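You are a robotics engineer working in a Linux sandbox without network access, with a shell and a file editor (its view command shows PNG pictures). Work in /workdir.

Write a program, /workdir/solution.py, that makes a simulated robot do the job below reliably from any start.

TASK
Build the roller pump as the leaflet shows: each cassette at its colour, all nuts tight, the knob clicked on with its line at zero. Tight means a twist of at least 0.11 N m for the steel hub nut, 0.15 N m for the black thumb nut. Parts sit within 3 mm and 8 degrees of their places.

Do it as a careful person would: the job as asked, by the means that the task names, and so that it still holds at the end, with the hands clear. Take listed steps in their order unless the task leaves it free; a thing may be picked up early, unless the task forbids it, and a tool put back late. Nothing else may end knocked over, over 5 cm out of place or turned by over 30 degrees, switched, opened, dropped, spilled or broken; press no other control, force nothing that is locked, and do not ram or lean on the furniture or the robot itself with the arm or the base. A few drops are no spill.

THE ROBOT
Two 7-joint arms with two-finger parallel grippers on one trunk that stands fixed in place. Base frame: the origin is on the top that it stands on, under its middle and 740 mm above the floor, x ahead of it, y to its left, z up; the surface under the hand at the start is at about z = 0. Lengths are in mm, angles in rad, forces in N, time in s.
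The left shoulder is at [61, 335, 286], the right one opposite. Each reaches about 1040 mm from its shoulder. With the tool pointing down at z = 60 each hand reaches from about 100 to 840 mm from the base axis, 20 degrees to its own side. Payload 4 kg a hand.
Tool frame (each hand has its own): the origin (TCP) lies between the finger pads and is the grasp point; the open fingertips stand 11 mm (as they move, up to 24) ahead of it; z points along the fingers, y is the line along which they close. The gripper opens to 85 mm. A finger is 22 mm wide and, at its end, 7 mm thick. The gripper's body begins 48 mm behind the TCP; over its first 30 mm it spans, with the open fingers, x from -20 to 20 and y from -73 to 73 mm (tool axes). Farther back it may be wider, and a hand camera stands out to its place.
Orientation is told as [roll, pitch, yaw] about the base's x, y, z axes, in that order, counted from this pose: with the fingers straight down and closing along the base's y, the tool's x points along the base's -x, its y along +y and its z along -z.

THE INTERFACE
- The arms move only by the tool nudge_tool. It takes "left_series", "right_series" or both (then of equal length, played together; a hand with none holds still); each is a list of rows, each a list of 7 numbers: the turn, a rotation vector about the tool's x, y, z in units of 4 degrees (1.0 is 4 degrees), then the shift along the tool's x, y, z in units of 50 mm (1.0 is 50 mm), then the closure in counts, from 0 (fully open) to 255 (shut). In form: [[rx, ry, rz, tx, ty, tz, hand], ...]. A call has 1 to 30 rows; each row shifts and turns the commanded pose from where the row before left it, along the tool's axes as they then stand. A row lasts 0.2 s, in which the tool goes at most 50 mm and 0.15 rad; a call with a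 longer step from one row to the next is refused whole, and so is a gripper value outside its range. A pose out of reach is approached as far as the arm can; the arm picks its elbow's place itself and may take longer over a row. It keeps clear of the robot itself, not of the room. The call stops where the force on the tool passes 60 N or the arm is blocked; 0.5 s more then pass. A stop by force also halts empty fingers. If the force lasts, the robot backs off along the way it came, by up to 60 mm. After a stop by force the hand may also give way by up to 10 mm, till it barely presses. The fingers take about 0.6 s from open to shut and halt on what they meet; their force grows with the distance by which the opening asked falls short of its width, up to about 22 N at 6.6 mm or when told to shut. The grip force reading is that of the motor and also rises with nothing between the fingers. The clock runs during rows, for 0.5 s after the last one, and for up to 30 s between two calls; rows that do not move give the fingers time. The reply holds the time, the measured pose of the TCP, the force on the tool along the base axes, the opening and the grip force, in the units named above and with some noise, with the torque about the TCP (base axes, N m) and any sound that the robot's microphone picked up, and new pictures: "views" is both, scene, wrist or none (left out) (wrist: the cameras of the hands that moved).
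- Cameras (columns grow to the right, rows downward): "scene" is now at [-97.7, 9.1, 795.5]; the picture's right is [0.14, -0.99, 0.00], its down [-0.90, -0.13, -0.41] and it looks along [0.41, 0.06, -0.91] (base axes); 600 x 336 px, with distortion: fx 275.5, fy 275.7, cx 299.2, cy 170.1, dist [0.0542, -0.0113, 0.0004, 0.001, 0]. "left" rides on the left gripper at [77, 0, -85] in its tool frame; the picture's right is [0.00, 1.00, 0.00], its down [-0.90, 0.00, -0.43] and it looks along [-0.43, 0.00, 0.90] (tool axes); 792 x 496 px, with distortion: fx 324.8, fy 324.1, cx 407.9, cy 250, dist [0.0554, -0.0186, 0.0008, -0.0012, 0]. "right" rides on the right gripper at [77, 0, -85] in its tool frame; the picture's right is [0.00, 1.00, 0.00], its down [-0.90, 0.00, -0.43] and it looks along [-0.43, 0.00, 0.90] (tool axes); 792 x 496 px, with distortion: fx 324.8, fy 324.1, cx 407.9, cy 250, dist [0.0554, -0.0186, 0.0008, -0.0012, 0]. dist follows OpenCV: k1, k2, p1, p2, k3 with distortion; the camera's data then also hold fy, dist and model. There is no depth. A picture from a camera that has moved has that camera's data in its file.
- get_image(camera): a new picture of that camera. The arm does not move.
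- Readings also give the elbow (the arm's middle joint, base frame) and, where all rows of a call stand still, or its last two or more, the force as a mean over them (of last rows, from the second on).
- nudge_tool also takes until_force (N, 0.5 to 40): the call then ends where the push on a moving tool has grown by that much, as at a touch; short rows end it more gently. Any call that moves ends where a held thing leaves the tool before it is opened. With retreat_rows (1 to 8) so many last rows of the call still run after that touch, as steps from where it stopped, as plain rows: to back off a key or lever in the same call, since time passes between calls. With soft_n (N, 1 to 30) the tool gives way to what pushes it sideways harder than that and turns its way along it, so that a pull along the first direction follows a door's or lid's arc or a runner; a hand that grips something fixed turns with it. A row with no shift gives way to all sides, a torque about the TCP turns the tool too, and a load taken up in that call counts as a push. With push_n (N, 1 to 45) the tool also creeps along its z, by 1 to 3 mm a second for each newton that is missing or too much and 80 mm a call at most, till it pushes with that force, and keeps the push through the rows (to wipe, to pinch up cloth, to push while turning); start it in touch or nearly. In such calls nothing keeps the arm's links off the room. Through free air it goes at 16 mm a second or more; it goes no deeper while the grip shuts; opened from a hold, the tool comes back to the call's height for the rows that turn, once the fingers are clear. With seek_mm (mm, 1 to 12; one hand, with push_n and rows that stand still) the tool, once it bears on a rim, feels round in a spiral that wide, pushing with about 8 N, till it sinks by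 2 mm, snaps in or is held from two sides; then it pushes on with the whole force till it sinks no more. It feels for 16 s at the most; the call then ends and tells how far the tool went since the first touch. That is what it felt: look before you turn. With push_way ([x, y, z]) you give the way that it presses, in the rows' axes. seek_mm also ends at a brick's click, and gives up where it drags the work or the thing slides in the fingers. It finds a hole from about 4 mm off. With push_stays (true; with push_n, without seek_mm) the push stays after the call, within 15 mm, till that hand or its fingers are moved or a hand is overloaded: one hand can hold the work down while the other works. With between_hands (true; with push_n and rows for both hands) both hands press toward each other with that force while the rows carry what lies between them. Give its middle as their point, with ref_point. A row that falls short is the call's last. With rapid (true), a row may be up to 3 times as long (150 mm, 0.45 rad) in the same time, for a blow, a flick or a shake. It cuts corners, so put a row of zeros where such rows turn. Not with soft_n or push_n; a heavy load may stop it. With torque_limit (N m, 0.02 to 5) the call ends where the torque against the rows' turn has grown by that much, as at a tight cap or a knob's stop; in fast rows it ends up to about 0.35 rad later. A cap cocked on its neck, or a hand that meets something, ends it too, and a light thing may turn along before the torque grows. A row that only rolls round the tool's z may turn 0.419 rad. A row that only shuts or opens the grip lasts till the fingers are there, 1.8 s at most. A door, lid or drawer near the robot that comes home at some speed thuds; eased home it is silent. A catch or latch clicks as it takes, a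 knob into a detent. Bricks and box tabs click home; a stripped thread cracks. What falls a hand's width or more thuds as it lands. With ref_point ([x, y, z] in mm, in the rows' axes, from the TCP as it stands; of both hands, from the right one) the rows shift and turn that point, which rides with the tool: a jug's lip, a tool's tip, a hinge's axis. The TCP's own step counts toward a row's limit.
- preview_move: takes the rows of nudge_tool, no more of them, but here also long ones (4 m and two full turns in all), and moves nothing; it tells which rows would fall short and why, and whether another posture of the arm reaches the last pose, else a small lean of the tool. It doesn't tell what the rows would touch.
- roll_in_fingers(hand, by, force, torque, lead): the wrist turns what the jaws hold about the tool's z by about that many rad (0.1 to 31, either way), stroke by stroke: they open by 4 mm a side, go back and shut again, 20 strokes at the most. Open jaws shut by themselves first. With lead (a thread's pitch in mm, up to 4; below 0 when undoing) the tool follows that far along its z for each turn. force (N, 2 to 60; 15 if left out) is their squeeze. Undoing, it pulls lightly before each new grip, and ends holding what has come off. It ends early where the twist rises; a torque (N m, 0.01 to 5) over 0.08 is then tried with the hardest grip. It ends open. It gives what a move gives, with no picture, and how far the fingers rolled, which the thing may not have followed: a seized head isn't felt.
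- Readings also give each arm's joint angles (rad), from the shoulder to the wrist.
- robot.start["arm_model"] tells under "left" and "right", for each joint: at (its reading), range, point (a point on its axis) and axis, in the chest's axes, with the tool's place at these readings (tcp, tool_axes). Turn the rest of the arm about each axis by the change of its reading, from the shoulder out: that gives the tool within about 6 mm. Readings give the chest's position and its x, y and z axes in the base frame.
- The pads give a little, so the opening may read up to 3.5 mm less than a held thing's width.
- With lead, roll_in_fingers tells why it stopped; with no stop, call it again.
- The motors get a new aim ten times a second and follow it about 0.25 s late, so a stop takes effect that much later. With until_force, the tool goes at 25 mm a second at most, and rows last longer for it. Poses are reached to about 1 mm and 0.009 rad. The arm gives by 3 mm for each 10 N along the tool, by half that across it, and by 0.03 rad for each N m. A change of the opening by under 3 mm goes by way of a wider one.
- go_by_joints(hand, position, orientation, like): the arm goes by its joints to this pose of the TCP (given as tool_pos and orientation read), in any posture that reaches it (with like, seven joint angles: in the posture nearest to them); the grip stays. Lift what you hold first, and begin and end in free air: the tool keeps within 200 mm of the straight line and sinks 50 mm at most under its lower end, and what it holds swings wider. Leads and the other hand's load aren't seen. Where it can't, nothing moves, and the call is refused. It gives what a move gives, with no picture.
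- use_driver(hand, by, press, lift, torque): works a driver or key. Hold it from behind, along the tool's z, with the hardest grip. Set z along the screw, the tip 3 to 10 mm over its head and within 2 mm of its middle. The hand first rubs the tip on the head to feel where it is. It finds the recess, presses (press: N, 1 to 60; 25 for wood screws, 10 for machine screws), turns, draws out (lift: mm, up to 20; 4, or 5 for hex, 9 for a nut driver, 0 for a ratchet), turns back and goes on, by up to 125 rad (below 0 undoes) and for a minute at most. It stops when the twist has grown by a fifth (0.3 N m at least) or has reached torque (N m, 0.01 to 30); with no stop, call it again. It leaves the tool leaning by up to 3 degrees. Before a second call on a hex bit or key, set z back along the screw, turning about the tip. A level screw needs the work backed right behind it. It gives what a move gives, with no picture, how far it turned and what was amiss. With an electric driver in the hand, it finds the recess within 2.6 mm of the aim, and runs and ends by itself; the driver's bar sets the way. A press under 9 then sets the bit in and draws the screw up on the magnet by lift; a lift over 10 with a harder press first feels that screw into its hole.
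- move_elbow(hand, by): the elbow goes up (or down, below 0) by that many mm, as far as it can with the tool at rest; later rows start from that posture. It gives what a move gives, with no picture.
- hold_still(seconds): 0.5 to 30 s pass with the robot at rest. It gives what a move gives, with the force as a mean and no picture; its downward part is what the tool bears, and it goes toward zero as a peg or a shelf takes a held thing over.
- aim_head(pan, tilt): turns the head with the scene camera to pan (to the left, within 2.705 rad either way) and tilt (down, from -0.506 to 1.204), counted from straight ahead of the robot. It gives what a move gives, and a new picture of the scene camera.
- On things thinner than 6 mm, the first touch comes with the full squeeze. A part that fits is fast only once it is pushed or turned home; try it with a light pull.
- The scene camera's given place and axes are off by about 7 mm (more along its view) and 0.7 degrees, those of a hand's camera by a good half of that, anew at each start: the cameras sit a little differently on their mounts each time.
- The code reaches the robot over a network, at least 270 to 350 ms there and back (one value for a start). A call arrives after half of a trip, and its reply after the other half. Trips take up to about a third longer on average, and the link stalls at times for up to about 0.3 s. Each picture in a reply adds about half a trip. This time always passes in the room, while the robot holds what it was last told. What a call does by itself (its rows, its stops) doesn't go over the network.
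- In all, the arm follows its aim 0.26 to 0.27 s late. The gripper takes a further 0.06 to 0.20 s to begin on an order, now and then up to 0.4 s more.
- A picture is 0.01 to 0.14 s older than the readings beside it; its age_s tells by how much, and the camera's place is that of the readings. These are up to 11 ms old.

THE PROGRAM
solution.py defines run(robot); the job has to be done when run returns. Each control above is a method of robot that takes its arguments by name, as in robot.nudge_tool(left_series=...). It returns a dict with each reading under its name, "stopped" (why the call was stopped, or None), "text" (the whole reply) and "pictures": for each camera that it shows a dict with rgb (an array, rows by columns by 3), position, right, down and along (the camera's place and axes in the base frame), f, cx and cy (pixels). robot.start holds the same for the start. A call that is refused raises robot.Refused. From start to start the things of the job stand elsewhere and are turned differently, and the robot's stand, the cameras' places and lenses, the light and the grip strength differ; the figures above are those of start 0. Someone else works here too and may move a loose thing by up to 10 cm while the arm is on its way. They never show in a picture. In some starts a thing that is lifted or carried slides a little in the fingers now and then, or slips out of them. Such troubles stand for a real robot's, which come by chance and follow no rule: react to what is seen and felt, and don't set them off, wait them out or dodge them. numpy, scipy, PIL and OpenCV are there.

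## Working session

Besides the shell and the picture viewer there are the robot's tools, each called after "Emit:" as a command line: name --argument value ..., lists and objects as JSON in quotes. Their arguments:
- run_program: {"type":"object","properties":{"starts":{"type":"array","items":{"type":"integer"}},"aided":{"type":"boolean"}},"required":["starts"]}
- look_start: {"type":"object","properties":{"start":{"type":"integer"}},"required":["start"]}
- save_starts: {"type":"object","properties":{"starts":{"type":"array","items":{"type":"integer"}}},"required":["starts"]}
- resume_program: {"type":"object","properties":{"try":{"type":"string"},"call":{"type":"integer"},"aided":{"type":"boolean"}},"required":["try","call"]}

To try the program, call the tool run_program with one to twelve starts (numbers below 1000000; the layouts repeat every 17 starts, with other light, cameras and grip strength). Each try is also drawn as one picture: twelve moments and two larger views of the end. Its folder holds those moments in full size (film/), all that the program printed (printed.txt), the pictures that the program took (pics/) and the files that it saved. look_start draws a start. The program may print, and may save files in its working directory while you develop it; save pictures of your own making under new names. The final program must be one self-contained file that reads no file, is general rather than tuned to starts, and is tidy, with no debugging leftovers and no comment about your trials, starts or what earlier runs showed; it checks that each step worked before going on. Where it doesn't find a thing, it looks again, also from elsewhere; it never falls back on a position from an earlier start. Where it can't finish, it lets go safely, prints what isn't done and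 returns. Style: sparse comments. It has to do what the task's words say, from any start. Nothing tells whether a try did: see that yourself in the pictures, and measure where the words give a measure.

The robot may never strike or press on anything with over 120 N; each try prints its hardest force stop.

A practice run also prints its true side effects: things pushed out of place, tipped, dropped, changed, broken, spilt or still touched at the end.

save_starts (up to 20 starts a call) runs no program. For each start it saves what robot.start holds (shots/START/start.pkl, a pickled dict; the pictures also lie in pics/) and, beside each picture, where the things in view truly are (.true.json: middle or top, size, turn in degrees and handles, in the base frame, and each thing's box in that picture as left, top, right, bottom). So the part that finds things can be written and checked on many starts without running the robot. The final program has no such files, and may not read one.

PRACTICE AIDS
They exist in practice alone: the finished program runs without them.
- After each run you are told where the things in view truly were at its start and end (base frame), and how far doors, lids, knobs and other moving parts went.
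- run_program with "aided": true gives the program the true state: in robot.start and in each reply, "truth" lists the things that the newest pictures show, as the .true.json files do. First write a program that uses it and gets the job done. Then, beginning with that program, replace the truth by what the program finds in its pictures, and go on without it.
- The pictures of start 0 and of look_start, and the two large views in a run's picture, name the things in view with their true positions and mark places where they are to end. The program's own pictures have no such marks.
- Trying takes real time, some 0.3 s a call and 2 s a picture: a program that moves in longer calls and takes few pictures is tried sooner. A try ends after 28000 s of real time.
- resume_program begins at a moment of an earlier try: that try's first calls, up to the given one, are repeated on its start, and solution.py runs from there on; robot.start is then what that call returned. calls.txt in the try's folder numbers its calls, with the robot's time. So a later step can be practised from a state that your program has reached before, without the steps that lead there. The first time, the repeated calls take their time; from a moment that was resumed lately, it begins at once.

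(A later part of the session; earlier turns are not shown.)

```bash
cd /workdir/dev; cat p0*.py p1*.py p2*.py
```

```text
"""Builds the roller pump in the order of its leaflet."""
from copy import copy
from functools import cached_property
from itertools import accumulate, chain, islice, product

import cv2
import numpy as np
from scipy.spatial import cKDTree
from scipy.spatial.transform import Rotation

TAU = 2 * np.pi
UP = np.array([0.0, 0.0, 1.0])
FLIP = np.diag([-1.0, 1.0, -1.0])
UPPER_ARM, FOREARM, WRIST = 421.0, 314.5, 310.0
CAM_AT = np.array([77.0, 0.0, -85.0])
CAM_TILT = np.radians(25.5)
CAM_AXES = np.array([[0, 1, 0], [-np.cos(CAM_TILT), 0, -np.sin(CAM_TILT)],
                     [-np.sin(CAM_TILT), 0, np.cos(CAM_TILT)]]).T


# ---------------------------------------------------------------- geometry

def norm(v):
    return float(np.linalg.norm(v))


def turn(vector):
    return Rotation.from_rotvec(vector).as_matrix()


def turn_of(matrix):
    return Rotation.from_matrix(matrix).as_rotvec()


def about_z(angle):
    c, s = np.cos(angle), np.sin(angle)
    return np.array([[c, -s, 0], [s, c, 0], [0, 0, 1.0]])


def wrap(angle, period=TAU):
    return (angle + period / 2) % period - period / 2


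def attitude(yaw, lean=(0.0, 0.0)):
    """Tool axes: fingers down, turned by yaw, then leant about a level axis."""
    return turn([lean[0], lean[1], 0]) @ about_z(yaw) @ FLIP


def yaw_and_lean(axes):
    pivot = np.cross(-UP, axes[:, 2])
    lean = pivot * np.arctan2(norm(pivot), -axes[2, 2]) / max(norm(pivot), 1e-9)
    level = turn(-lean) @ axes @ FLIP
    return np.arctan2(level[1, 0], level[0, 0]), lean[:2]


def tip_reach(width):
    """How far the fingertips stand ahead of the TCP at this opening."""
    return 11.2 + 0.925 * (np.sqrt(57.15 ** 2 - (width / 2 - 4.9) ** 2) - 43.0)


class Pose:
    def __init__(self, pos, axes=None):
        self.pos = np.array(pos, float)
        self.axes = np.eye(3) if axes is None else axes

    @classmethod
    def level(cls, x, y, z, yaw):
        return cls([x, y, z], about_z(yaw))

    @property
    def yaw(self):
        return np.arctan2(self.axes[1, 0], self.axes[0, 0])

    def __mul__(self, other):
        return Pose(self.out(other.pos), self.axes @ other.axes)

    def inverse(self):
        return Pose(-self.axes.T @ self.pos, self.axes.T)

    def out(self, points):
        return np.asarray(points, float) @ self.axes.T + self.pos

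    def into(self, points):
        return (np.asarray(points, float) - self.pos) @ self.axes

    def raised(self, by):
        return Pose(self.pos + by * UP, self.axes)

    def lifted(self, z):
        return self.raised(max(0.0, z - self.pos[2]))

    def backed(self, by):
        return Pose(self.out([0, 0, -by]), self.axes)


# ---------------------------------------------------------------- pictures

def tool_pose(reply, hand):
    angles = reply[hand + '_orientation']
    return Pose(reply[hand + '_tool_pos'], Rotation.from_euler('xyz', angles).as_matrix() @ FLIP)


def camera_mount(error):
    return Pose(CAM_AT + error[:3], CAM_AXES @ turn(error[3:]))


class Camera:
    """A hand camera: its pose in the tool frame, and the bias of its reported axes."""

    def __init__(self):
        self.mount = camera_mount(np.zeros(6))
        self.biases, self.bias = [], np.eye(3)


class View:
    def __init__(self, reply, hand, camera):
        pic = reply['pictures'][hand]
        self.camera, self.width = camera, reply[hand + '_width']
        self.rgb = pic['rgb'].astype(np.float32)
        self.lens = np.array([[pic['f'], 0, pic['cx']], [0, pic['fy'], pic['cy']], [0, 0, 1.0]])
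        self.dist = np.array(pic['dist'], float)
        self.read = tool_pose(reply, hand)
        told = np.array([pic['right'], pic['down'], pic['along']]).T
        self.told = Rotation.from_matrix(told @ CAM_AXES.T).as_matrix()
        if len(camera.biases) < 8:
            camera.biases.append(turn_of(self.read.axes @ self.told.T))
            camera.bias = turn(np.mean(camera.biases, 0))
        self.clear = self.beside_gripper()

    @property
    def tool(self):
        # The camera's reported axes are finer than the tool's orientation reading.
        return Pose(self.read.pos, self.camera.bias @ self.told)

    @property
    def eye(self):
        return self.tool * self.camera.mount

    def pixels(self, q):
        depth = np.maximum(q[..., 2], 1e-3)
        x, y = np.clip(q[..., 0] / depth, -1.6, 1.6), np.clip(q[..., 1] / depth, -1.2, 1.2)
        k1, k2, p1, p2, k3 = self.dist
        r2 = x * x + y * y
        k = 1 + r2 * (k1 + r2 * (k2 + r2 * k3))
        u = x * k + 2 * p1 * x * y + p2 * (r2 + 2 * x * x)
        v = y * k + p1 * (r2 + 2 * y * y) + 2 * p2 * x * y
        return np.stack([u, v], -1) * self.lens.diagonal()[:2] + self.lens[:2, 2]

    def project(self, points):
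        return self.pixels(self.eye.into(points))

    def on_level(self, uv, z):
        flat = cv2.undistortPoints(np.array(uv, float).reshape(-1, 1, 2), self.lens, self.dist)[:, 0]
        eye = self.eye
        rays = np.c_[flat, np.ones(len(flat))] @ eye.axes.T
        return eye.pos + rays * ((z - eye.pos[2]) / np.minimum(rays[:, 2], -1e-3))[:, None]

    def sample(self, uv, image=None):
        image = self.rgb if image is None else image
        grid = np.atleast_3d(uv.reshape(-1, 1, 2) if uv.ndim < 3 else uv).astype(np.float32)
        found = cv2.remap(image, grid, None, cv2.INTER_LINEAR) if grid.size else np.zeros(0)
        return found.reshape(uv.shape[:-1] + image.shape[2:])

    def cover(self, mask, uv):
        hull = cv2.convexHull(np.round(uv).astype(np.int32))
        cv2.fillConvexPoly(mask, hull, 0)

    def beside_gripper(self):
        """1 where the picture shows the room, 0 on the gripper and at the border."""
        mask = np.zeros(self.rgb.shape[:2], np.float32)
        mask[2:-2, 2:-2] = 1
        mount = self.camera.mount
        for box in gripper_boxes(self.width)[:9]:
            self.cover(mask, self.pixels(mount.into(box[:3] + CORNERS * box[3:6])))
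        return mask

    def shows(self, points, screens):
        inside = self.sample(self.project(points), self.clear) > 0.99
        inside[inside] = ~hidden(self.eye.pos, points[inside], screens)
        return inside

    @cached_property
    def tint(self):
        """Log lightness, red over green and blue over green, against the table round about."""
        r, g, b = cv2.split(np.log(cv2.GaussianBlur(self.rgb, (0, 0), 0.8) + 10))
        tint = cv2.merge([(r + g + b) / 3, r - g, b - g])
        small, clear = tint[::4, ::4], self.clear[::4, ::4] > 0
        bluish = small[..., 2] - small[..., 1]
        low, high = np.percentile(bluish[clear], [70, 90])
        table = np.median(small[clear & (bluish >= low) & (bluish <= high)], 0)
        ground = table
        for spread in ([0.6, 0.03, 0.03], [0.15, 0.02, 0.02]):
            weight = (clear * likeness(small, ground, spread))[..., None].astype(np.float32)
            total, count = (np.atleast_3d(cv2.GaussianBlur(a, (0, 0), 10)) for a in (weight * small, weight))
            ground = (total + 0.01 * table) / (count + 0.01)
        return tint - cv2.resize(ground, tint.shape[1::-1])

    @cached_property
    def ridges(self):
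        """The edges' direction as a vector of twice the angle, of length 1 where they are sharp."""
        image = np.log(cv2.GaussianBlur(self.rgb, (0, 0), 0.6) + 25)
        dx, dy = (cv2.Sobel(image, cv2.CV_32F, *order, scale=1 / 8) for order in ((1, 0), (0, 1)))
        xx, yy, xy = ((a * b).mean(2) for a, b in ((dx, dx), (dy, dy), (dx, dy)))
        return cv2.GaussianBlur(cv2.merge([xx - yy, 2 * xy]) / (xx + yy + 0.03 ** 2)[..., None], (0, 0), 0.7)


def likeness(tint, colour, spread):
    return np.exp(-0.5 * (((tint - colour) / spread) ** 2).sum(-1))


CORNERS = np.array([[x, y, z] for x in (-1, 1) for y in (-1, 1) for z in (-1, 1)], float)


def gripper_boxes(width):
    """Middle, half size and padding, in the tool frame, of pads, links, body, wrist and camera."""
    h, tip = width / 2, tip_reach(width)
    fingers = [[0, h + 3.5, tip - 19, 11, 3.8, 19, 0], [0, h + 9, tip - 33, 8, 6, 17, 0],
               [0, h + 15, tip - 48, 19, 14, 12, 1], [0, 0.4 * h + 33, tip - 68, 19, 0.1 * h + 20, 17, 1]]
    rest = [[0, 0, -95, 30, 42, 30, 2], [0, 0, -225, 0, 0, 85, 49], [0, 0, -WRIST, 0, 0, 0, 66],
            [70, 0, -100, 30, 24, 26, 5]]
    return np.array([np.multiply(f, [1, s, 1, 1, 1, 1, 1]) for f in fingers for s in (-1, 1)] + rest)


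def clearance(tool, width, points, load=0.0):
    """Least gap between the hand, with a load of that radius, and the points.

    The table counts too, but its height is known so well that a smaller gap will do.
    """
    boxes = gripper_boxes(width)
    if load:
        boxes = np.vstack([boxes, [0, 0, 20, 0.7 * load, 0.7 * load, 14, 0.3 * load]])
    lows = tool.out(boxes[:, :3])[:, 2] - boxes[:, 3:6] @ np.abs(tool.axes[2]) - boxes[:, 6]
    near = tool.into(points[points[:, 2] > lows.min() - (25 if load else 0.3)])
    near = near[(np.abs(near - [0, 0, -160]) < [140, 110, 250]).all(1)]
    gaps = np.linalg.norm(np.maximum(np.abs(near[:, None] - boxes[:, :3]) - boxes[:, 3:6], 0), axis=2) - boxes[:, 6]
    return min(gaps.min(initial=40.0), 12 * lows[:4].min(), 3 * lows[4:12].min())


def hidden(eye, points, boxes):
    """Which points lie in or behind one of the boxes, each a pose and a half size."""
    behind = np.zeros(len(points), bool)
    for pose, half in boxes:
        start = pose.into(eye)
        rays = pose.into(points) - start + 1e-9
        one, two = (-np.array(half) - start) / rays, (half - start) / rays
        enter, leave = np.minimum(one, two).max(1), np.maximum(one, two).min(1)
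        behind |= (enter < leave) & (leave > 0) & (enter < 1)
    return behind


# An outline is a table with a row for each sample of an edge: point, outward normal,
# tangent, and the change of colour expected along the normal (zero for any).
ANY = np.zeros(3)
LIGHTER = np.ones(3) / np.sqrt(3)


def edge_rows(points, normals, tangents, change):
    return np.hstack([points, *(np.broadcast_to(v, points.shape) for v in (normals, tangents, change))])


def circle(x, y, z, radius, change=ANY, span=(0, TAU), gap=1.5):
    count = max(12, int(radius * (span[1] - span[0]) / gap))
    a = span[0] + (np.arange(count) + 0.5) / count * (span[1] - span[0])
    out = np.c_[np.cos(a), np.sin(a), 0 * a]
    return edge_rows([x, y, z] + radius * out, out, np.cross(UP, out), change)


def line(a, b, change=ANY, gap=1.5):
    """The outward side is on the right, seen from above."""
    a, b = np.array(a, float), np.array(b, float)
    along = (b - a) / norm(b - a)
    t = np.linspace(1.2, norm(b - a) - 1.2, max(2, int(norm(b - a) / gap)))
    return edge_rows(a + t[:, None] * along, np.cross(along, UP), along, change)


def rectangle(x, y, z, half_x, half_y, change=ANY, gap=1.5):
    c = [(x + i * half_x, y + j * half_y, z) for i, j in ((-1, -1), (1, -1), (1, 1), (-1, 1))]
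    return np.vstack([line(c[k], c[(k + 1) % 4], change, gap) for k in range(4)])


def flanks(x, y, low, high, radius, eye, change=ANY, gap=1.5):
    """The two sides of an upright cylinder as they show from eye."""
    to_eye = np.array([eye[0] - x, eye[1] - y, 0])
    away = max(norm(to_eye), radius + 0.1)
    z = np.arange(low, high, gap)[:, None] * UP
    sides = [about_z(s * np.arccos(radius / away)) @ to_eye / away for s in (-1, 1)]
    return np.vstack([edge_rows([x, y, 0] + radius * out + z, out, UP, change) for out in sides])


def edge_pixels(view, pose, outline):
    """Pixels and pixel normals of an outline whose pose is given in the camera's frame."""
    q = pose.out(outline[:, :3])
    uv = view.pixels(q)
    along = view.pixels(q + 0.2 * outline[:, 6:9] @ pose.axes.T) - uv
    out = view.pixels(q + 0.2 * outline[:, 3:6] @ pose.axes.T) - uv
    normal = along[:, ::-1] * [1, -1] / np.maximum(np.linalg.norm(along, axis=1, keepdims=True), 1e-9)
    return uv, normal * np.where((normal * out).sum(1, keepdims=True) < 0, -1, 1)


def edge_strength(view, uv, normal, change, offsets):
    """Relative step of colour across each edge sample, at these offsets in pixels."""
    along = normal[:, ::-1] * [1, -1]
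    spots = uv[:, None] + normal[:, None] * offsets[None, :, None]
    inner, outer = (sum(view.sample(spots + (s * normal + t * along)[:, None]) for t in (-0.7, 0.7)) / 2
                    for s in (-0.9, 0.9))
    step = (outer - inner) / ((outer + inner).mean(-1, keepdims=True) / 2 + 25)
    signed = np.maximum((step * change[:, None]).sum(-1), 0)
    return np.where(change.any(1)[:, None], signed, np.linalg.norm(step, axis=-1))


def find_edges(view, uv, normal, change, reach):
    """Offset in pixels to the best edge near each sample, and its weight."""
    offsets = np.arange(-reach - 0.5, reach + 0.75, 0.5)
    strength = cv2.GaussianBlur(edge_strength(view, uv, normal, change, offsets), (5, 1), 1.0)
    left, mid, right = strength[:, :-2], strength[:, 1:-1], strength[:, 2:]
    peaks = np.where((mid >= left) & (mid > right), mid, 0)
    best = (peaks * np.exp(-0.5 * (offsets[1:-1] / reach) ** 2)).argmax(1)
    l, m, r, height = (a[np.arange(len(uv)), best] for a in (left, mid, right, peaks))
    offset = offsets[best + 1] + 0.25 * np.clip((r - l) / np.maximum(2 * m - l - r, 1e-6), -1, 1)
    return offset, np.clip((height - 0.02) / 0.10, 0, 1)


def fit_outline(views, outline_from, pose_in, start, spread, reaches, first=None):
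    """Fits parameters so that an outline lies on the edges in the views.

    pose_in(x, view) is the outline's pose in the camera's frame; spread says how far
    each parameter is likely to be from its start, and first is a better guess if there
    is one. Returns them and the share of the outline in view that lies on an edge.
    """
    start, spread = np.array(start, float), np.array(spread, float)
    x, share = start.copy() if first is None else first, 0.0
    for reach in reaches:
        rows, misses, weights = [], [], []
        for view in views:
            pose = pose_in(x, view)
            outline = outline_from(pose.inverse().pos)
            outline = outline[view.sample(view.pixels(pose.out(outline[:, :3])), view.clear) > 0.99]
            if len(outline) < 4:
                continue
            uv, normal = edge_pixels(view, pose, outline)
            offset, weight = find_edges(view, uv, normal, outline[:, 9:], reach)
            moved = [view.pixels(pose_in(x + d, view).out(outline[:, :3])) for d in np.diag(spread * 1e-3)]
            rows.append(np.stack([((m - uv) * normal).sum(1) * 1e3 for m in moved], 1))
            misses.append(offset)
            weights.append(weight)
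        if not rows:
            return x, 0.0
        jac, miss, weight = np.vstack(rows), np.concatenate(misses), np.concatenate(weights)
        step = np.zeros(len(x))
        for scale in np.geomspace(reach, max(0.35, reach / 6), 6):
            w = weight / (1 + ((miss - jac @ step) / scale) ** 2) ** 2
            step = np.linalg.solve(jac.T @ (jac * w[:, None]) + np.eye(len(x)),
< truncated lines 353-368 >
...)
CASSETTE_PLAN = [(-28.5, -26), (12, -26), (12, 26), (-28.5, 26)]


def steps(low, high, gap):
    return np.linspace(low, high, int(np.ceil((high - low) / gap)) + 1)


def column(x, y, radius, low, high, gap=6.0):
    rings = [(z, radius) for z in steps(low, high, gap)] + [(high, r) for r in np.arange(radius - gap, 0, -gap)]
    return np.vstack([circle(x, y, z, r, gap=gap)[:, :3] for z, r in rings])


def block(xs, ys, zs, gap=6.0):
    grid = np.stack(np.meshgrid(*(steps(*span, gap) for span in (xs, ys, zs)), indexing='ij'), -1)
    shell = np.ones(grid.shape[:3], bool)
    shell[1:-1, 1:-1, 1:-1] = False
    return grid[shell]


def facing(outline, eye):
    return outline[((eye - outline[:, :3]) * outline[:, 3:6]).sum(1) > 0]


def rotor_outline(eye):
    pins = [flanks(x, y, 11, 29, 2.42, eye, gap=1.0) for x, y in PINS]
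    return np.vstack([circle(0, 0, 8, 28.05, gap=2.5), circle(0, 0, 27.5, 7.5, gap=0.8),
                      circle(0, 0, 27.5, 4.3, LIGHTER, gap=0.7), *pins])


def roller_outline(eye):
    return np.vstack([circle(0, 0, 17.8, 7.4, gap=0.6), circle(0, 0, 17.2, 2.8, LIGHTER, gap=0.8),
                      flanks(0, 0, 8, 16, 7.4, eye)])


def held_roller_outline(eye):
    return np.vstack([roller_outline(eye), facing(circle(0, 0, 0.2, 7.4, gap=0.5), eye)])


def filled_rotor_outline(eye, filled):
    """The rotor on its shaft, with rollers on some of its pins."""
    edges = [circle(0, 0, 27.5, 7.5, gap=1.2)]
    for (x, y), roller in zip(PINS, filled):
        edges.append(flanks(x, y, 27.5 if roller else 11, 29.5, 2.42, eye, gap=0.7))
        if roller:
            edges.append(circle(x, y, 26.6, 7.4, gap=1.0))
    return np.vstack(edges)


def plate_outline(eye):
    holes = [circle(x, y, 4.0, 2.9, gap=0.7) for x, y in PINS]
    return np.vstack([circle(0, 0, 4, 28.05), circle(0, 0, 13.8, 11.05), circle(0, 0, 13.9, 4.35, gap=1.0), *holes])


def nut_outline(eye):
    return np.vstack([circle(0, 0, 13.7, 11.95, gap=0.8), circle(0, 0, 14, 3.2, LIGHTER, gap=0.6)])


def knob_outline(eye):
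    return np.vstack([circle(0, 0, 17.7, 12, gap=0.9), rectangle(6.5, 0, 18, 5.2, 1.0, -LIGHTER, gap=0.5)])


def cassette_outline(eye):
    top, foot = (np.vstack([line((*a, z), (*b, z)) for a, b in zip(CASSETTE_PLAN, CASSETTE_PLAN[1:])]) for z in (36, 0))
    return np.vstack([top, facing(foot, eye), circle(-54, 0, 36, 35.5, span=(-0.72, 0.72)),
                      circle(0, 0, 36, 3.7, LIGHTER, gap=0.6)])


def guard_outline(eye):
    """Of a clear sheet, the edges that bound it in the picture."""
    def rim(z):
        holes = [circle(x, 0, z, r) * [1, 1, 1, -1, -1, -1, 1, 1, 1, 1, 1, 1] for x, r in
                 ((0, 15), (-STUD_Y, 4), (STUD_Y, 4))]
        return np.vstack([rectangle(0, 0, z, 68, 25), *holes])
    top, foot = rim(6), rim(0)
    near = ((eye - top[:, :3]) * top[:, 3:6]).sum(1) > 0
    return np.vstack([top[~near], foot[near]])


def turned_solid(cylinders, *marks):
    """The outline, from any side, of upright cylinders (x, y, radius, low, high) with marks on their ends."""
    rims = np.vstack([*marks, *(circle(x, y, z, r, gap=0.5 + r / 20) for x, y, r, *ends in cylinders for z in ends)])

    def outline(eye):
        edges = np.vstack([rims, *(flanks(x, y, low + 0.5, high, r, eye, gap=1.0) for x, y, r, low, high in cylinders)])
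        rays, shown = edges[:, :3] - eye + 1e-9, np.ones(len(edges), bool)
        for x, y, radius, low, high in cylinders:
            ends = np.sort(([low + 0.2, high - 0.2] - eye[2]) / rays[:, 2:], axis=1)
            nearest = -rays[:, :2] @ (eye[:2] - [x, y]) / (rays[:, :2] ** 2).sum(1)
            t = np.clip(nearest, ends[:, 0], np.minimum(ends[:, 1], 1))
            shown &= (ends[:, 0] > 1) | (np.linalg.norm(eye[:2] - [x, y] + t[:, None] * rays[:, :2], axis=1) > radius - 0.2)
        return edges[shown]
    return outline


def bores(radius, *heights, places=((0, 0),)):
    return np.vstack([circle(x, y, z, radius, gap=0.65) for x, y in places for z in heights])


CASSETTE_EDGES = np.vstack([*(line((*a, z), (*b, z)) for a, b in zip(CASSETTE_PLAN, CASSETTE_PLAN[1:]) for z in (0, 36)),
                            *(circle(-54, 0, z, 35.5, span=(-0.72, 0.72)) for z in (0, 36)),
                            *(edge_rows(np.linspace((*c, 1), (*c, 35), 24), [*np.sign(c), 0], UP, ANY) for c in CASSETTE_PLAN),
                            bores(3.7, 0, 36), bores(3, 0, places=((0, -16), (0, 16)))])


def cassette_solid(eye):
    boxes = [(Pose([-3.3, 0, 18]), [15, 25.7, 17.7]), *((Pose([-22, y, 18]), [5, 2, 17.7]) for y in (-23.7, 23.7))]
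    return CASSETTE_EDGES[~hidden(eye, CASSETTE_EDGES[:, :3], boxes)]


MARK_OUTLINE = np.vstack([rectangle(x, y, 0, 3.6, 10.7, [1, 0, 0] if y > 0 else [0, 0, 1], 1.0) for x, y in MARKS])


# Tint against the table; its spread; height, radius and added half length of the face that shows it;
# the least match of the outline that counts as the part.
LOOKS = {'blue cassette': ([-0.45, -0.3, 0.44], [0.35, 0.2, 0.17], (30, 24, 0), 0.52),
         'orange cassette': ([-0.4, 0.58, -0.6], [0.35, 0.18, 0.24], (30, 24, 0), 0.52),
         'plate': ([-1.0, 1.1, -0.2], [0.45, 0.35, 0.15], (4, 25, 0), 0.45),
         'guard': ([-0.36, -0.025, 0.0], [0.18, 0.035, 0.03], (6, 25, 45), 0.45),
         'rotor': ([-0.1, 0.055, -0.05], [0.4, 0.035, 0.035], (8, 25, 0), 0.27),
         'knob': ([-0.67, -0.26, -0.27], [0.25, 0.1, 0.1], (18, 11, 0), 0.42),
         'thumb nut': ([-0.9, 0.04, -0.03], [0.25, 0.07, 0.07], (14, 11, 0), 0.48),
         'roller': ([0.2, 0.065, -0.07], [0.18, 0.04, 0.04], (16, 6.5, 0), 0.42),
         'hub nut': ([0.0, 0.06, -0.06], [0.4, 0.035, 0.035], (14, 11, 0), 0.36)}


ENDS, ACROSS, AROUND = (0, np.pi), (np.pi / 2, -np.pi / 2), np.radians(np.arange(0, 360, 15))
NOTHING = np.zeros((0, 3))


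class Grip:
    """Jaws across width at x, their tips this high over the part's underside, at these turns."""

    def __init__(self, width, tips, turns=AROUND, x=0.0):
        self.width, self.tips, self.turns, self.x = width, tips, turns, x

    def tool(self, turned, lean=0.0):
        """The tool's pose in the part's frame."""
        axes = attitude(turned) @ turn([0, lean, 0])
        height = self.tips + 7 * np.cos(lean) + 11 * abs(np.sin(lean))
        return Pose([self.x, 0, height], axes).backed(tip_reach(self.width) - 7)


class Shape:
    """What a part looks like and takes up as it rests on a level surface.

    outline serves to place it, solid to tell how it lies; period is the turn after
    which it looks the same, 0 for a round one.
    """
    yaws = [0.0]

    def __init__(self, upright, outline, solid, body, period):
        self.upright, self.outline, self.solid, self.body, self.period = upright, outline, solid, body, period
        self.height, self.middle = body[:, 2].max(), (body.min(0) + body.max(0)) / 2
        self.radius = np.linalg.norm(body[:, :2], axis=1).max()
        self.top = outline(1e4 * UP)[::6, :3]

    def landing(self, turned, about=(0, -1, 0)):
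        """Its pose on the table once it has been turned by that much about a level axis."""
        axes = turn(np.multiply(turned, about))
        return Pose(-(self.body @ axes[2]).min() * UP, axes)


class Kind(Shape):
    """A part that stands upright; waist is the width and the span of height at which it is widest."""

    def __init__(self, name, outline, solid, body, period, grips, waist, tipped, rest=0.0):
        super().__init__(self, outline, solid, body, period)
        self.name, self.grips, self.waist, self.rest = name, grips, waist, rest
        self.colour, self.spread, (self.face_z, self.face_radius, self.face_length), self.sure = LOOKS[name]
        self.face = circle(0, 0, self.face_z, (0.8 if self.face_length else 0.55) * self.face_radius)[:, :3]
        self.lies = [self, *(Lie(self, *way) for way in tipped)]


class Lie(Shape):
    """A part that has tipped over about y; rightings are the turns back after which it comes to rest better."""
    sure = 0.22

    def __init__(self, kind, tilt, spin, rightings):
        axes = turn([0, np.radians(tilt), 0]) @ about_z(np.radians(spin))
        middle = axes @ kind.middle
        inner = Pose([-middle[0], -middle[1], -(kind.body @ axes[2]).min()], axes)

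        def solid(eye):
            edges = kind.solid(inner.into(eye))
            return np.hstack([inner.out(edges[:, :3]), edges[:, 3:6] @ axes.T, edges[:, 6:9] @ axes.T, edges[:, 9:]])

        super().__init__(kind, solid, solid, inner.out(kind.body), TAU)
        self.name, self.face, self.rightings = kind.name, inner.out(kind.face), np.radians(rightings)
        self.width, low, high = kind.waist
        self.waist = inner.out(steps(low, high, 1)[:, None] * UP)
        x, _, z = self.waist.mean(0)
        self.grips = [Grip(self.width, max(1.5, z - 9), ACROSS if spin == 90 else ENDS, x)]
        if tilt == 90:
            self.grips.append(Grip(kind.height, max(1.5, self.height / 2 - 9), ACROSS))
        self.grips = [grip for grip in self.grips if self.spares(grip.tool(grip.turns[0]), grip.width)]
        if tilt == 180 and kind.solid is not cassette_solid:
            self.period, self.yaws = kind.period % TAU, AROUND

    def spares(self, tool, width):
        """Whether the hand can close at this pose with only its pads on the part."""
        return all(clearance(tool.backed(back), width + 6, self.body) > 0.5 for back in (0, 15, 30))

    @cached_property
    def righting_grasps(self):
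        """Ways to take it and put it down turned, as (worth, the tool in its frame, the turn)."""
        ways = []
        for turned, lean in product(ENDS, np.radians(range(-72, 73, 9))):
            tools = [Grip(self.width, tips, x=x).tool(turned, lean)
                     for tips in np.arange(1.5, self.height, 3) for x in self.waist[:, 0].mean() + np.arange(-20, 21, 2)]
            held = [(np.abs(tool.into(self.waist) - [0, 0, tip_reach(self.width) - 12]) < 11.5)[:, ::2].all(1) for tool in tools]
            options = [(min(12, pad.sum()) - 0.2 * abs(tool.into(self.waist[pad])[:, 0].mean()) - 2 * rank, tool, by)
                       for tool, pad in zip(tools, held) if pad.sum() > min(4, len(pad) - 2)
                       for rank, by in enumerate(self.rightings)]
            for worth, tool, by in sorted(options, key=lambda option: -option[0]):
                if (all(clearance(pose, self.width, NOTHING) > 10 for pose in (self.landing(by) * tool, tool))
                        and self.spares(tool, self.width)):
                    ways.append((worth, tool, by))
                    break
        return ways


NUT_SOLID = turned_solid([(0, 0, 7, 0, 5), (0, 0, 12.1, 5, 14)], bores(3.3, 0, 14))
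NUT_BODY = np.vstack([column(0, 0, 7, 0, 5), column(0, 0, 12.3, 5, 14)])
NUT_LIES = [(42, 0, (42, 32)), (90, 0, (90, 80, 70)), (180, 0, (90, 84, 78))]
CASSETTE_BODY = np.vstack([block((-28.5, 12), (-26, 26), (0, 36)), block((-39, -28), (26, 46), (14, 22)),
                           block((-39, -28), (-46, -26), (14, 22))])
HUB_NUT, THUMB_NUT = (Kind(name, nut_outline, NUT_SOLID, NUT_BODY, 0, [Grip(24, 3)], (24, 5, 14), NUT_LIES)
                      for name in ('hub nut', 'thumb nut'))
BLUE, ORANGE = (Kind(colour + ' cassette', cassette_outline, cassette_solid, CASSETTE_BODY, TAU,
                     [Grip(52, 14, ENDS, -3), Grip(32, 23, ACROSS, -4)], (52, 0, 36),
                     [(90, 0, (90, 80, 70)), (180, 0, (90, 80, 70))]) for colour in ('blue', 'orange'))
ROTOR = Kind('rotor', rotor_outline,
             turned_solid([(0, 0, 28, 0, 8), (0, 0, 7.5, 8, 27.5), *((x, y, 2.42, 8, 31) for x, y in PINS)],
                          bores(4.3, 27.5), rectangle(0, 0, 0, 4.3, 4.3, gap=0.7)),
             np.vstack([column(0, 0, 28, 0, 8), column(0, 0, 7.5, 8, 27.5), *(column(x, y, 2.5, 8, 32) for x, y in PINS)]),
             TAU / 4, [Grip(56, 1.5, np.radians([a + d for a in (45, 135, 225, 315) for d in (-15, 0, 15)]))],
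             (56, 0, 8), [(101, 0, (101, 85, 70)), (115, 45, (100, 85, 70)), (180, 0, (100, 85, 70))])
ROLLER = Kind('roller', roller_outline, turned_solid([(0, 0, 7.4, 0, 18)], bores(3.2, 0, 18)),
              column(0, 0, 7.4, 0, 18), 0, [Grip(14.7, 5)], (14.7, 0, 18), [(90, 0, (90, 80, 70))])
PLATE = Kind('plate', plate_outline,
             turned_solid([(0, 0, 28, 0, 4), (0, 0, 11, 4, 14)], bores(4.3, 0, 14), bores(2.9, 0, 4, places=PINS)),
             np.vstack([column(0, 0, 28, 0, 4), column(0, 0, 11, 4, 14)]),
             TAU / 4, [Grip(22, 6.8)], (56, 0, 4), [(180, 0, (116, 110, 105))])
KNOB = Kind('knob', knob_outline, turned_solid([(0, 0, 12.9, 0, 17.5)], bores(3.5, 0)), column(0, 0, 13, 0, 18),
            TAU, [Grip(26, 4)], (26, 0, 17), [(90, 0, (90, 77, 65)), (180, 0, (90, 80, 70))])
GUARD = Kind('guard', guard_outline, guard_outline, block((-68, 68), (-25, 25), (0, 6)), np.pi,
             [Grip(50, -2, ENDS), *(Grip(50, 1.3, ENDS, x) for x in (0, -20, 20, -40, 40, -55, 55))], (50, 0, 6), [], rest=13)
KINDS = [BLUE, ORANGE, PLATE, GUARD, ROTOR, KNOB, THUMB_NUT, ROLLER, HUB_NUT]

DRIVE_BODY = np.vstack([block((-92, 58), (-80, 80), (-DECK, 0), 8), column(0, 0, 4, 0, POST_TOP),
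                        column(0, STUD_Y, 3, 0, POST_TOP), column(0, -STUD_Y, 3, 0, POST_TOP),
                        column(*KNOB_AT, 3, 0, 14)])
REST_BODY = np.vstack([block((-42, 42), (-22, 22), (0, 3)), *(block((x, x + 9), (-22, 22), (0, 13)) for x in (-42, 33))])
TRUNK_BODY = np.vstack([column(0, 0, 52, 0, 45, 10), block((-100, 82), (-26, 26), (85, 124), 10),
                        block((-80, 15), (-24, 24), (45, 700), 16)])


def leaflet_body():
    """A board that leans back on a prop; the origin is the middle of its foot."""
    body = block((-3, 196), (-216, 216), (0, 268), 12)
    body[:, 0] += (1 - body[:, 0] / 196) * body[:, 2] * np.tan(np.pi / 6)
    return body


LEAFLET_BODY = leaflet_body()
UNSEEN_BODY = block((100, 700), (-600, 600), (265, 265), 30)


class Part:
    def __init__(self, kind, pose):
        self.kind, self.pose = kind, pose

    @property
    def points(self):
        return self.pose.out(self.kind.body)


class Seat:
    """Where a part goes on the drive, and how far over that it first meets its post."""

    def __init__(self, kind, x, y, z, yaw, entry, torque=None):
        self.kind, self.pose, self.entry, self.torque = kind, Pose.level(x, y, z, yaw), entry, torque
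        self.filled = False


def leaflet_steps():
    return [[Seat(ROTOR, 0, 0, 0.6, 0, POST_TOP - 0.6)],
            [Seat(ROLLER, x, y, 9.4, 0, 23.4) for x, y in PINS],
            [Seat(PLATE, 0, 0, 28.2, 0, POST_TOP - 28.2)],
            [Seat(HUB_NUT, 0, 0, 42.2, 0, POST_TOP - 42.2, torque=0.17)],
            [Seat(BLUE, 0, STUD_Y, 0, np.pi / 2, POST_TOP), Seat(ORANGE, 0, -STUD_Y, 0, -np.pi / 2, POST_TOP)],
            [Seat(GUARD, 0, 0, 36, np.pi / 2, 19)],
            [Seat(THUMB_NUT, 0, y, 42, 0, POST_TOP - 42, torque=0.22) for y in (STUD_Y, -STUD_Y)],
            [Seat(KNOB, *KNOB_AT, 1, 0, 13)]]
```

```bash
cd /workdir/dev; tail -n 8 p1*.py; head -n 14 p2*.py; cat p3*.py
```

```text
        for scale in np.geomspace(reach, max(0.35, reach / 6), 6):
            w = weight / (1 + ((miss - jac @ step) / scale) ** 2) ** 2
            step = np.linalg.solve(jac.T @ (jac * w[:, None]) + np.eye(len(x)),
                                   jac.T @ (w * miss) - (x - start) / spread)
        x = x + step * spread
        share = float(np.mean((np.abs(miss - jac @ step) < 0.9) * np.minimum(1, 2 * weight)))
    return x, share


# ---------------------------------------------------------------- parts
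# A part's origin is the middle of its underside; a cassette's lies under its stud hole.
# The drive's origin is on its deck at the centre shaft, with x toward the dial's zero.

DECK = 60.2
STUD_Y = 54.0
POST_TOP = 48.6
KNOB_AT = (-66.0, -48.0)
MARKS = [(x, y) for x in (-36.37, 32.63) for y in (61.6, -61.6)]
PINS = 21.2 * np.array([(1, 0), (0, 1), (-1, 0), (0, -1)])
CASSETTE_PLAN = [(-28.5, -26), (12, -26), (12, 26), (-28.5, 26)]



# ---------------------------------------------------------------- arms

class Trouble(Exception):
    """A step did not work, and may be tried again."""


class Stuck(Exception):
    """The job cannot go on."""


class Linkage:
    """An arm's joints, and how its controller moves them."""
    SWING = 110.0

    def __init__(self, model, chest):
        self.zero, self.hinges, self.limits = (np.array(model[key]) for key in ('at', 'axis', 'range'))
        self.pivots = np.add(chest, [*model['point'], model['tcp']])
        self.tool_axes = np.transpose(model['tool_axes'])

    def place(self, joints):
        """The places of the joints, the tool's pose, and how that changes with each joint."""
        turns = np.array(list(accumulate(turn(self.hinges * (joints - self.zero)[:, None]), np.matmul)))
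        links, axes = (np.einsum('ijk,ik->ij', turns, v) for v in (np.diff(self.pivots, axis=0), self.hinges))
        points = np.cumsum([self.pivots[0], *links], 0)
        rates = np.hstack([np.cross(axes, points[7] - points[:7]) / 1000, axes]).T
        return points, Pose(points[7], turns[-1] @ self.tool_axes), rates

    def swing(self, joints):
        """How far the elbow stands to the side of the line from shoulder to wrist."""
        points = self.place(joints)[0][:, :2]
        (x, y), (u, v) = points[[3, 5]] - points[0]
        return abs(x * v - y * u) / np.hypot(u, v)

    def follow(self, joints, pose):
        for share in (0.5, *[1] * 8):
            _, tool, rates = self.place(joints)
            miss = np.r_[(pose.pos - tool.pos) / 1000, turn_of(pose.axes @ tool.axes.T)]
            step = share * rates.T @ np.linalg.solve(rates @ rates.T + 1e-5 * np.eye(6), miss)
            joints = joints + step / max(1, np.abs(step).max() / 0.25)
            if share == 1 and np.abs(step).max() < 0.15:
                break
        return joints

    def elbow_lifted(self, joints):
        for _ in range(15):
            if self.swing(joints) < 0.45 * self.SWING:
                break
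            idle = 0.1 * np.linalg.svd(self.place(joints)[2])[2][-1]
            joints = max(joints + idle, joints - idle, key=lambda other: self.place(other)[0][3, 2])
        return joints

    def foresee(self, joints, poses):
        """The joints at each pose, and whether the elbow has to be lifted before it."""
        for pose in poses:
            ahead = self.follow(joints, pose)
            swung = self.swing(ahead) > self.SWING
            joints = self.follow(self.elbow_lifted(joints), pose) if swung else ahead
            yield joints, swung

    def spare_turn(self, joints):
        return min((joints - self.limits[:, 0]).min(), (self.limits[:, 1] - joints).min())

    def spine(self, joints):
        shoulder, elbow, wrist = self.place(joints)[0][1:6:2]
        return np.vstack([np.linspace(shoulder, elbow, 7)[3:], np.linspace(elbow, wrist, 7)[1:]])


class Arm:
    def __init__(self, robot, name):
        self.robot, self.name = robot, name
        self.side = 1 if name == 'left' else -1
        start = robot.start
        self.linkage = Linkage(start['arm_model'][name], start['chest position'])
        self.shoulder = np.array([*self.linkage.pivots[0, :2], self.linkage.pivots[1, 2]])
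        self.camera = Camera()
        self.closure, self.load, self.heard = 0, None, ''
        self.note(start)
        self.parking = self.at(0, 470, 400, 150)
        self.column = np.vstack([column(*self.shoulder[:2], 47, 0, 210, 10), column(*self.shoulder[:2], 62, 220, 345, 14)])
        joints = [self.shoulder, self.shoulder + [105, 0, 408], self.parking.backed(WRIST).pos, self.parking.pos]
        spine = np.vstack([np.linspace(a, b, 16) for a, b in zip(joints, joints[1:])])
        self.parked_links = (spine[:, None] + 36 * CORNERS).reshape(-1, 3)

    def note(self, reply):
        self.reply = reply
        self.pose = tool_pose(reply, self.name)
        self.width = reply[self.name + '_width']
        self.force = np.array(reply.get(self.name + '_mean force', reply[self.name + '_force']))
        self.joints = np.array(reply[self.name + '_joint angles'])
        self.heard += f" {reply.get('heard') or ''}".rstrip()
        return reply

    def azimuth(self, pose):
        x, y, _ = pose.backed(WRIST).pos - self.shoulder
        return np.arctan2(y, x)

    def twist(self, pose):
        """The wrist's roll at a pose: pi is the middle of its range, 0 and two pi its ends."""
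        return (self.azimuth(pose) - yaw_and_lean(pose.axes)[0]) % TAU

    def bends(self, pose):
        """How far the upper arm leans outward at a pose with the elbow up, and how far the wrist is bent."""
        reach = pose.backed(WRIST).pos - self.shoulder
        distance = min(max(norm(reach), 150), 730)
        lean = (np.arctan2(norm(reach[:2]), reach[2])
                - np.arccos((UPPER_ARM ** 2 + distance ** 2 - FOREARM ** 2) / (2 * UPPER_ARM * distance)))
        forearm = reach - UPPER_ARM * about_z(self.azimuth(pose)) @ [np.sin(lean), 0, np.cos(lean)]
        return lean, np.arccos(np.clip(forearm @ pose.axes[:, 2] / norm(forearm), -1, 1))

    def spare_reach(self, pose):
        distance = norm(pose.backed(WRIST).pos - self.shoulder)
        return min(distance - 250, 718 - distance, 200 * (1.95 - self.bends(pose)[1]))

    def at(self, azimuth, radius, z, twist):
        """An upright pose round the arm's own base; angles in degrees."""
        x, y, _ = self.shoulder + about_z(np.radians(azimuth)) @ [radius, 0, 0]
        return Pose([x, y, z], attitude(np.radians(azimuth - twist)))

    def track(self, stops, step=45.0):
        """Poses a row apart along straight legs, with the wrist kept off its ends."""
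        here, felt = self.pose, np.pi + self.side * self.joints[6]
        twist = felt + wrap(self.twist(here) - felt)
        poses = []
        for stop in stops:
            goal = self.twist(stop)
            if norm(turn_of(here.axes.T @ stop.axes)) < 0.2 and norm(stop.pos - here.pos) < 150:
                goal = twist + wrap(goal - twist)
            leans = [yaw_and_lean(p.axes)[1] for p in (here, stop)]

            def between(t):
                pose = Pose(here.pos + t * (stop.pos - here.pos), attitude(0, leans[0] + t * (leans[1] - leans[0])))
                return Pose(pose.pos, pose.axes @ about_z(twist + t * (goal - twist) - self.azimuth(pose)))

            count = max(1, int(np.ceil(norm(stop.pos - here.pos) / step)))
            while True:
                leg = [between(t) for t in np.linspace(0, 1, count + 1)]
                worst = max(norm(turn_of(a.axes.T @ b.axes)) for a, b in zip(leg, leg[1:]))
                if worst <= 0.145 or count > 150:
                    break
                count = int(count * worst / 0.14) + 1
            poses += leg[1:]
            here, twist = stop, goal
        return poses

    def rows(self, poses):
        return [[*(turn_of(a.axes.T @ b.axes) / np.radians(4)).tolist(), *(a.into(b.pos) / 50).tolist(), self.closure]
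                for a, b in zip([self.pose] + poses, poses)]

    def still(self, count=1):
        return [[0.0] * 6 + [self.closure]] * count

    def play(self, rows, **options):
        for first in range(0, len(rows), 30):
            reply = self.note(self.robot.nudge_tool(**{self.name + '_series': rows[first:first + 30]}, **options))
            if reply['stopped']:
                break
        return reply['stopped']

    def calm_rows(self, poses):
        return next((k for k, (_, swung) in enumerate(self.linkage.foresee(self.joints, poses)) if swung), len(poses))

    def move(self, *stops, step=45.0):
        """Goes through the stops, and halts to lift the elbow wherever that would swing out."""
        poses = self.track(stops, step)
        while poses:
            count = self.calm_rows(poses)
            if not count:
                self.note(self.robot.move_elbow(hand=self.name, by=100))
                count = max(1, self.calm_rows(poses))
            stopped = self.play(self.rows(poses[:count]))
            if stopped:
                raise Trouble(f'the {self.name} hand was stopped: {stopped}')
            poses = poses[count:]
        if norm(self.pose.pos - stops[-1].pos) > 12 or norm(turn_of(self.pose.axes.T @ stops[-1].axes)) > 0.15:
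            raise Trouble(f'the {self.name} hand fell short of its aim')

    def feel(self, goal, force, step=4.0):
        """Goes toward goal and tells whether it touched something."""
        return bool(self.play(self.rows(self.track([goal], step)), until_force=force))

    def settle(self, goal, within=0.5, tries=4):
        for _ in range(tries):
            miss = self.pose.into(goal.pos)
            if norm(miss * [1, 1, 0.4]) < within and norm(turn_of(self.pose.axes.T @ goal.axes)) < 0.008:
                break
            self.move(goal)

    def aim_jaws(self, width):
        self.closure = float(np.clip(round((85 - width) * 3), 0, 255))

    def jaws(self, width):
        self.aim_jaws(width)
        self.play(self.still())

    def look(self):
        self.play(self.still(), views='wrist')
        return View(self.reply, self.name, self.camera)
```

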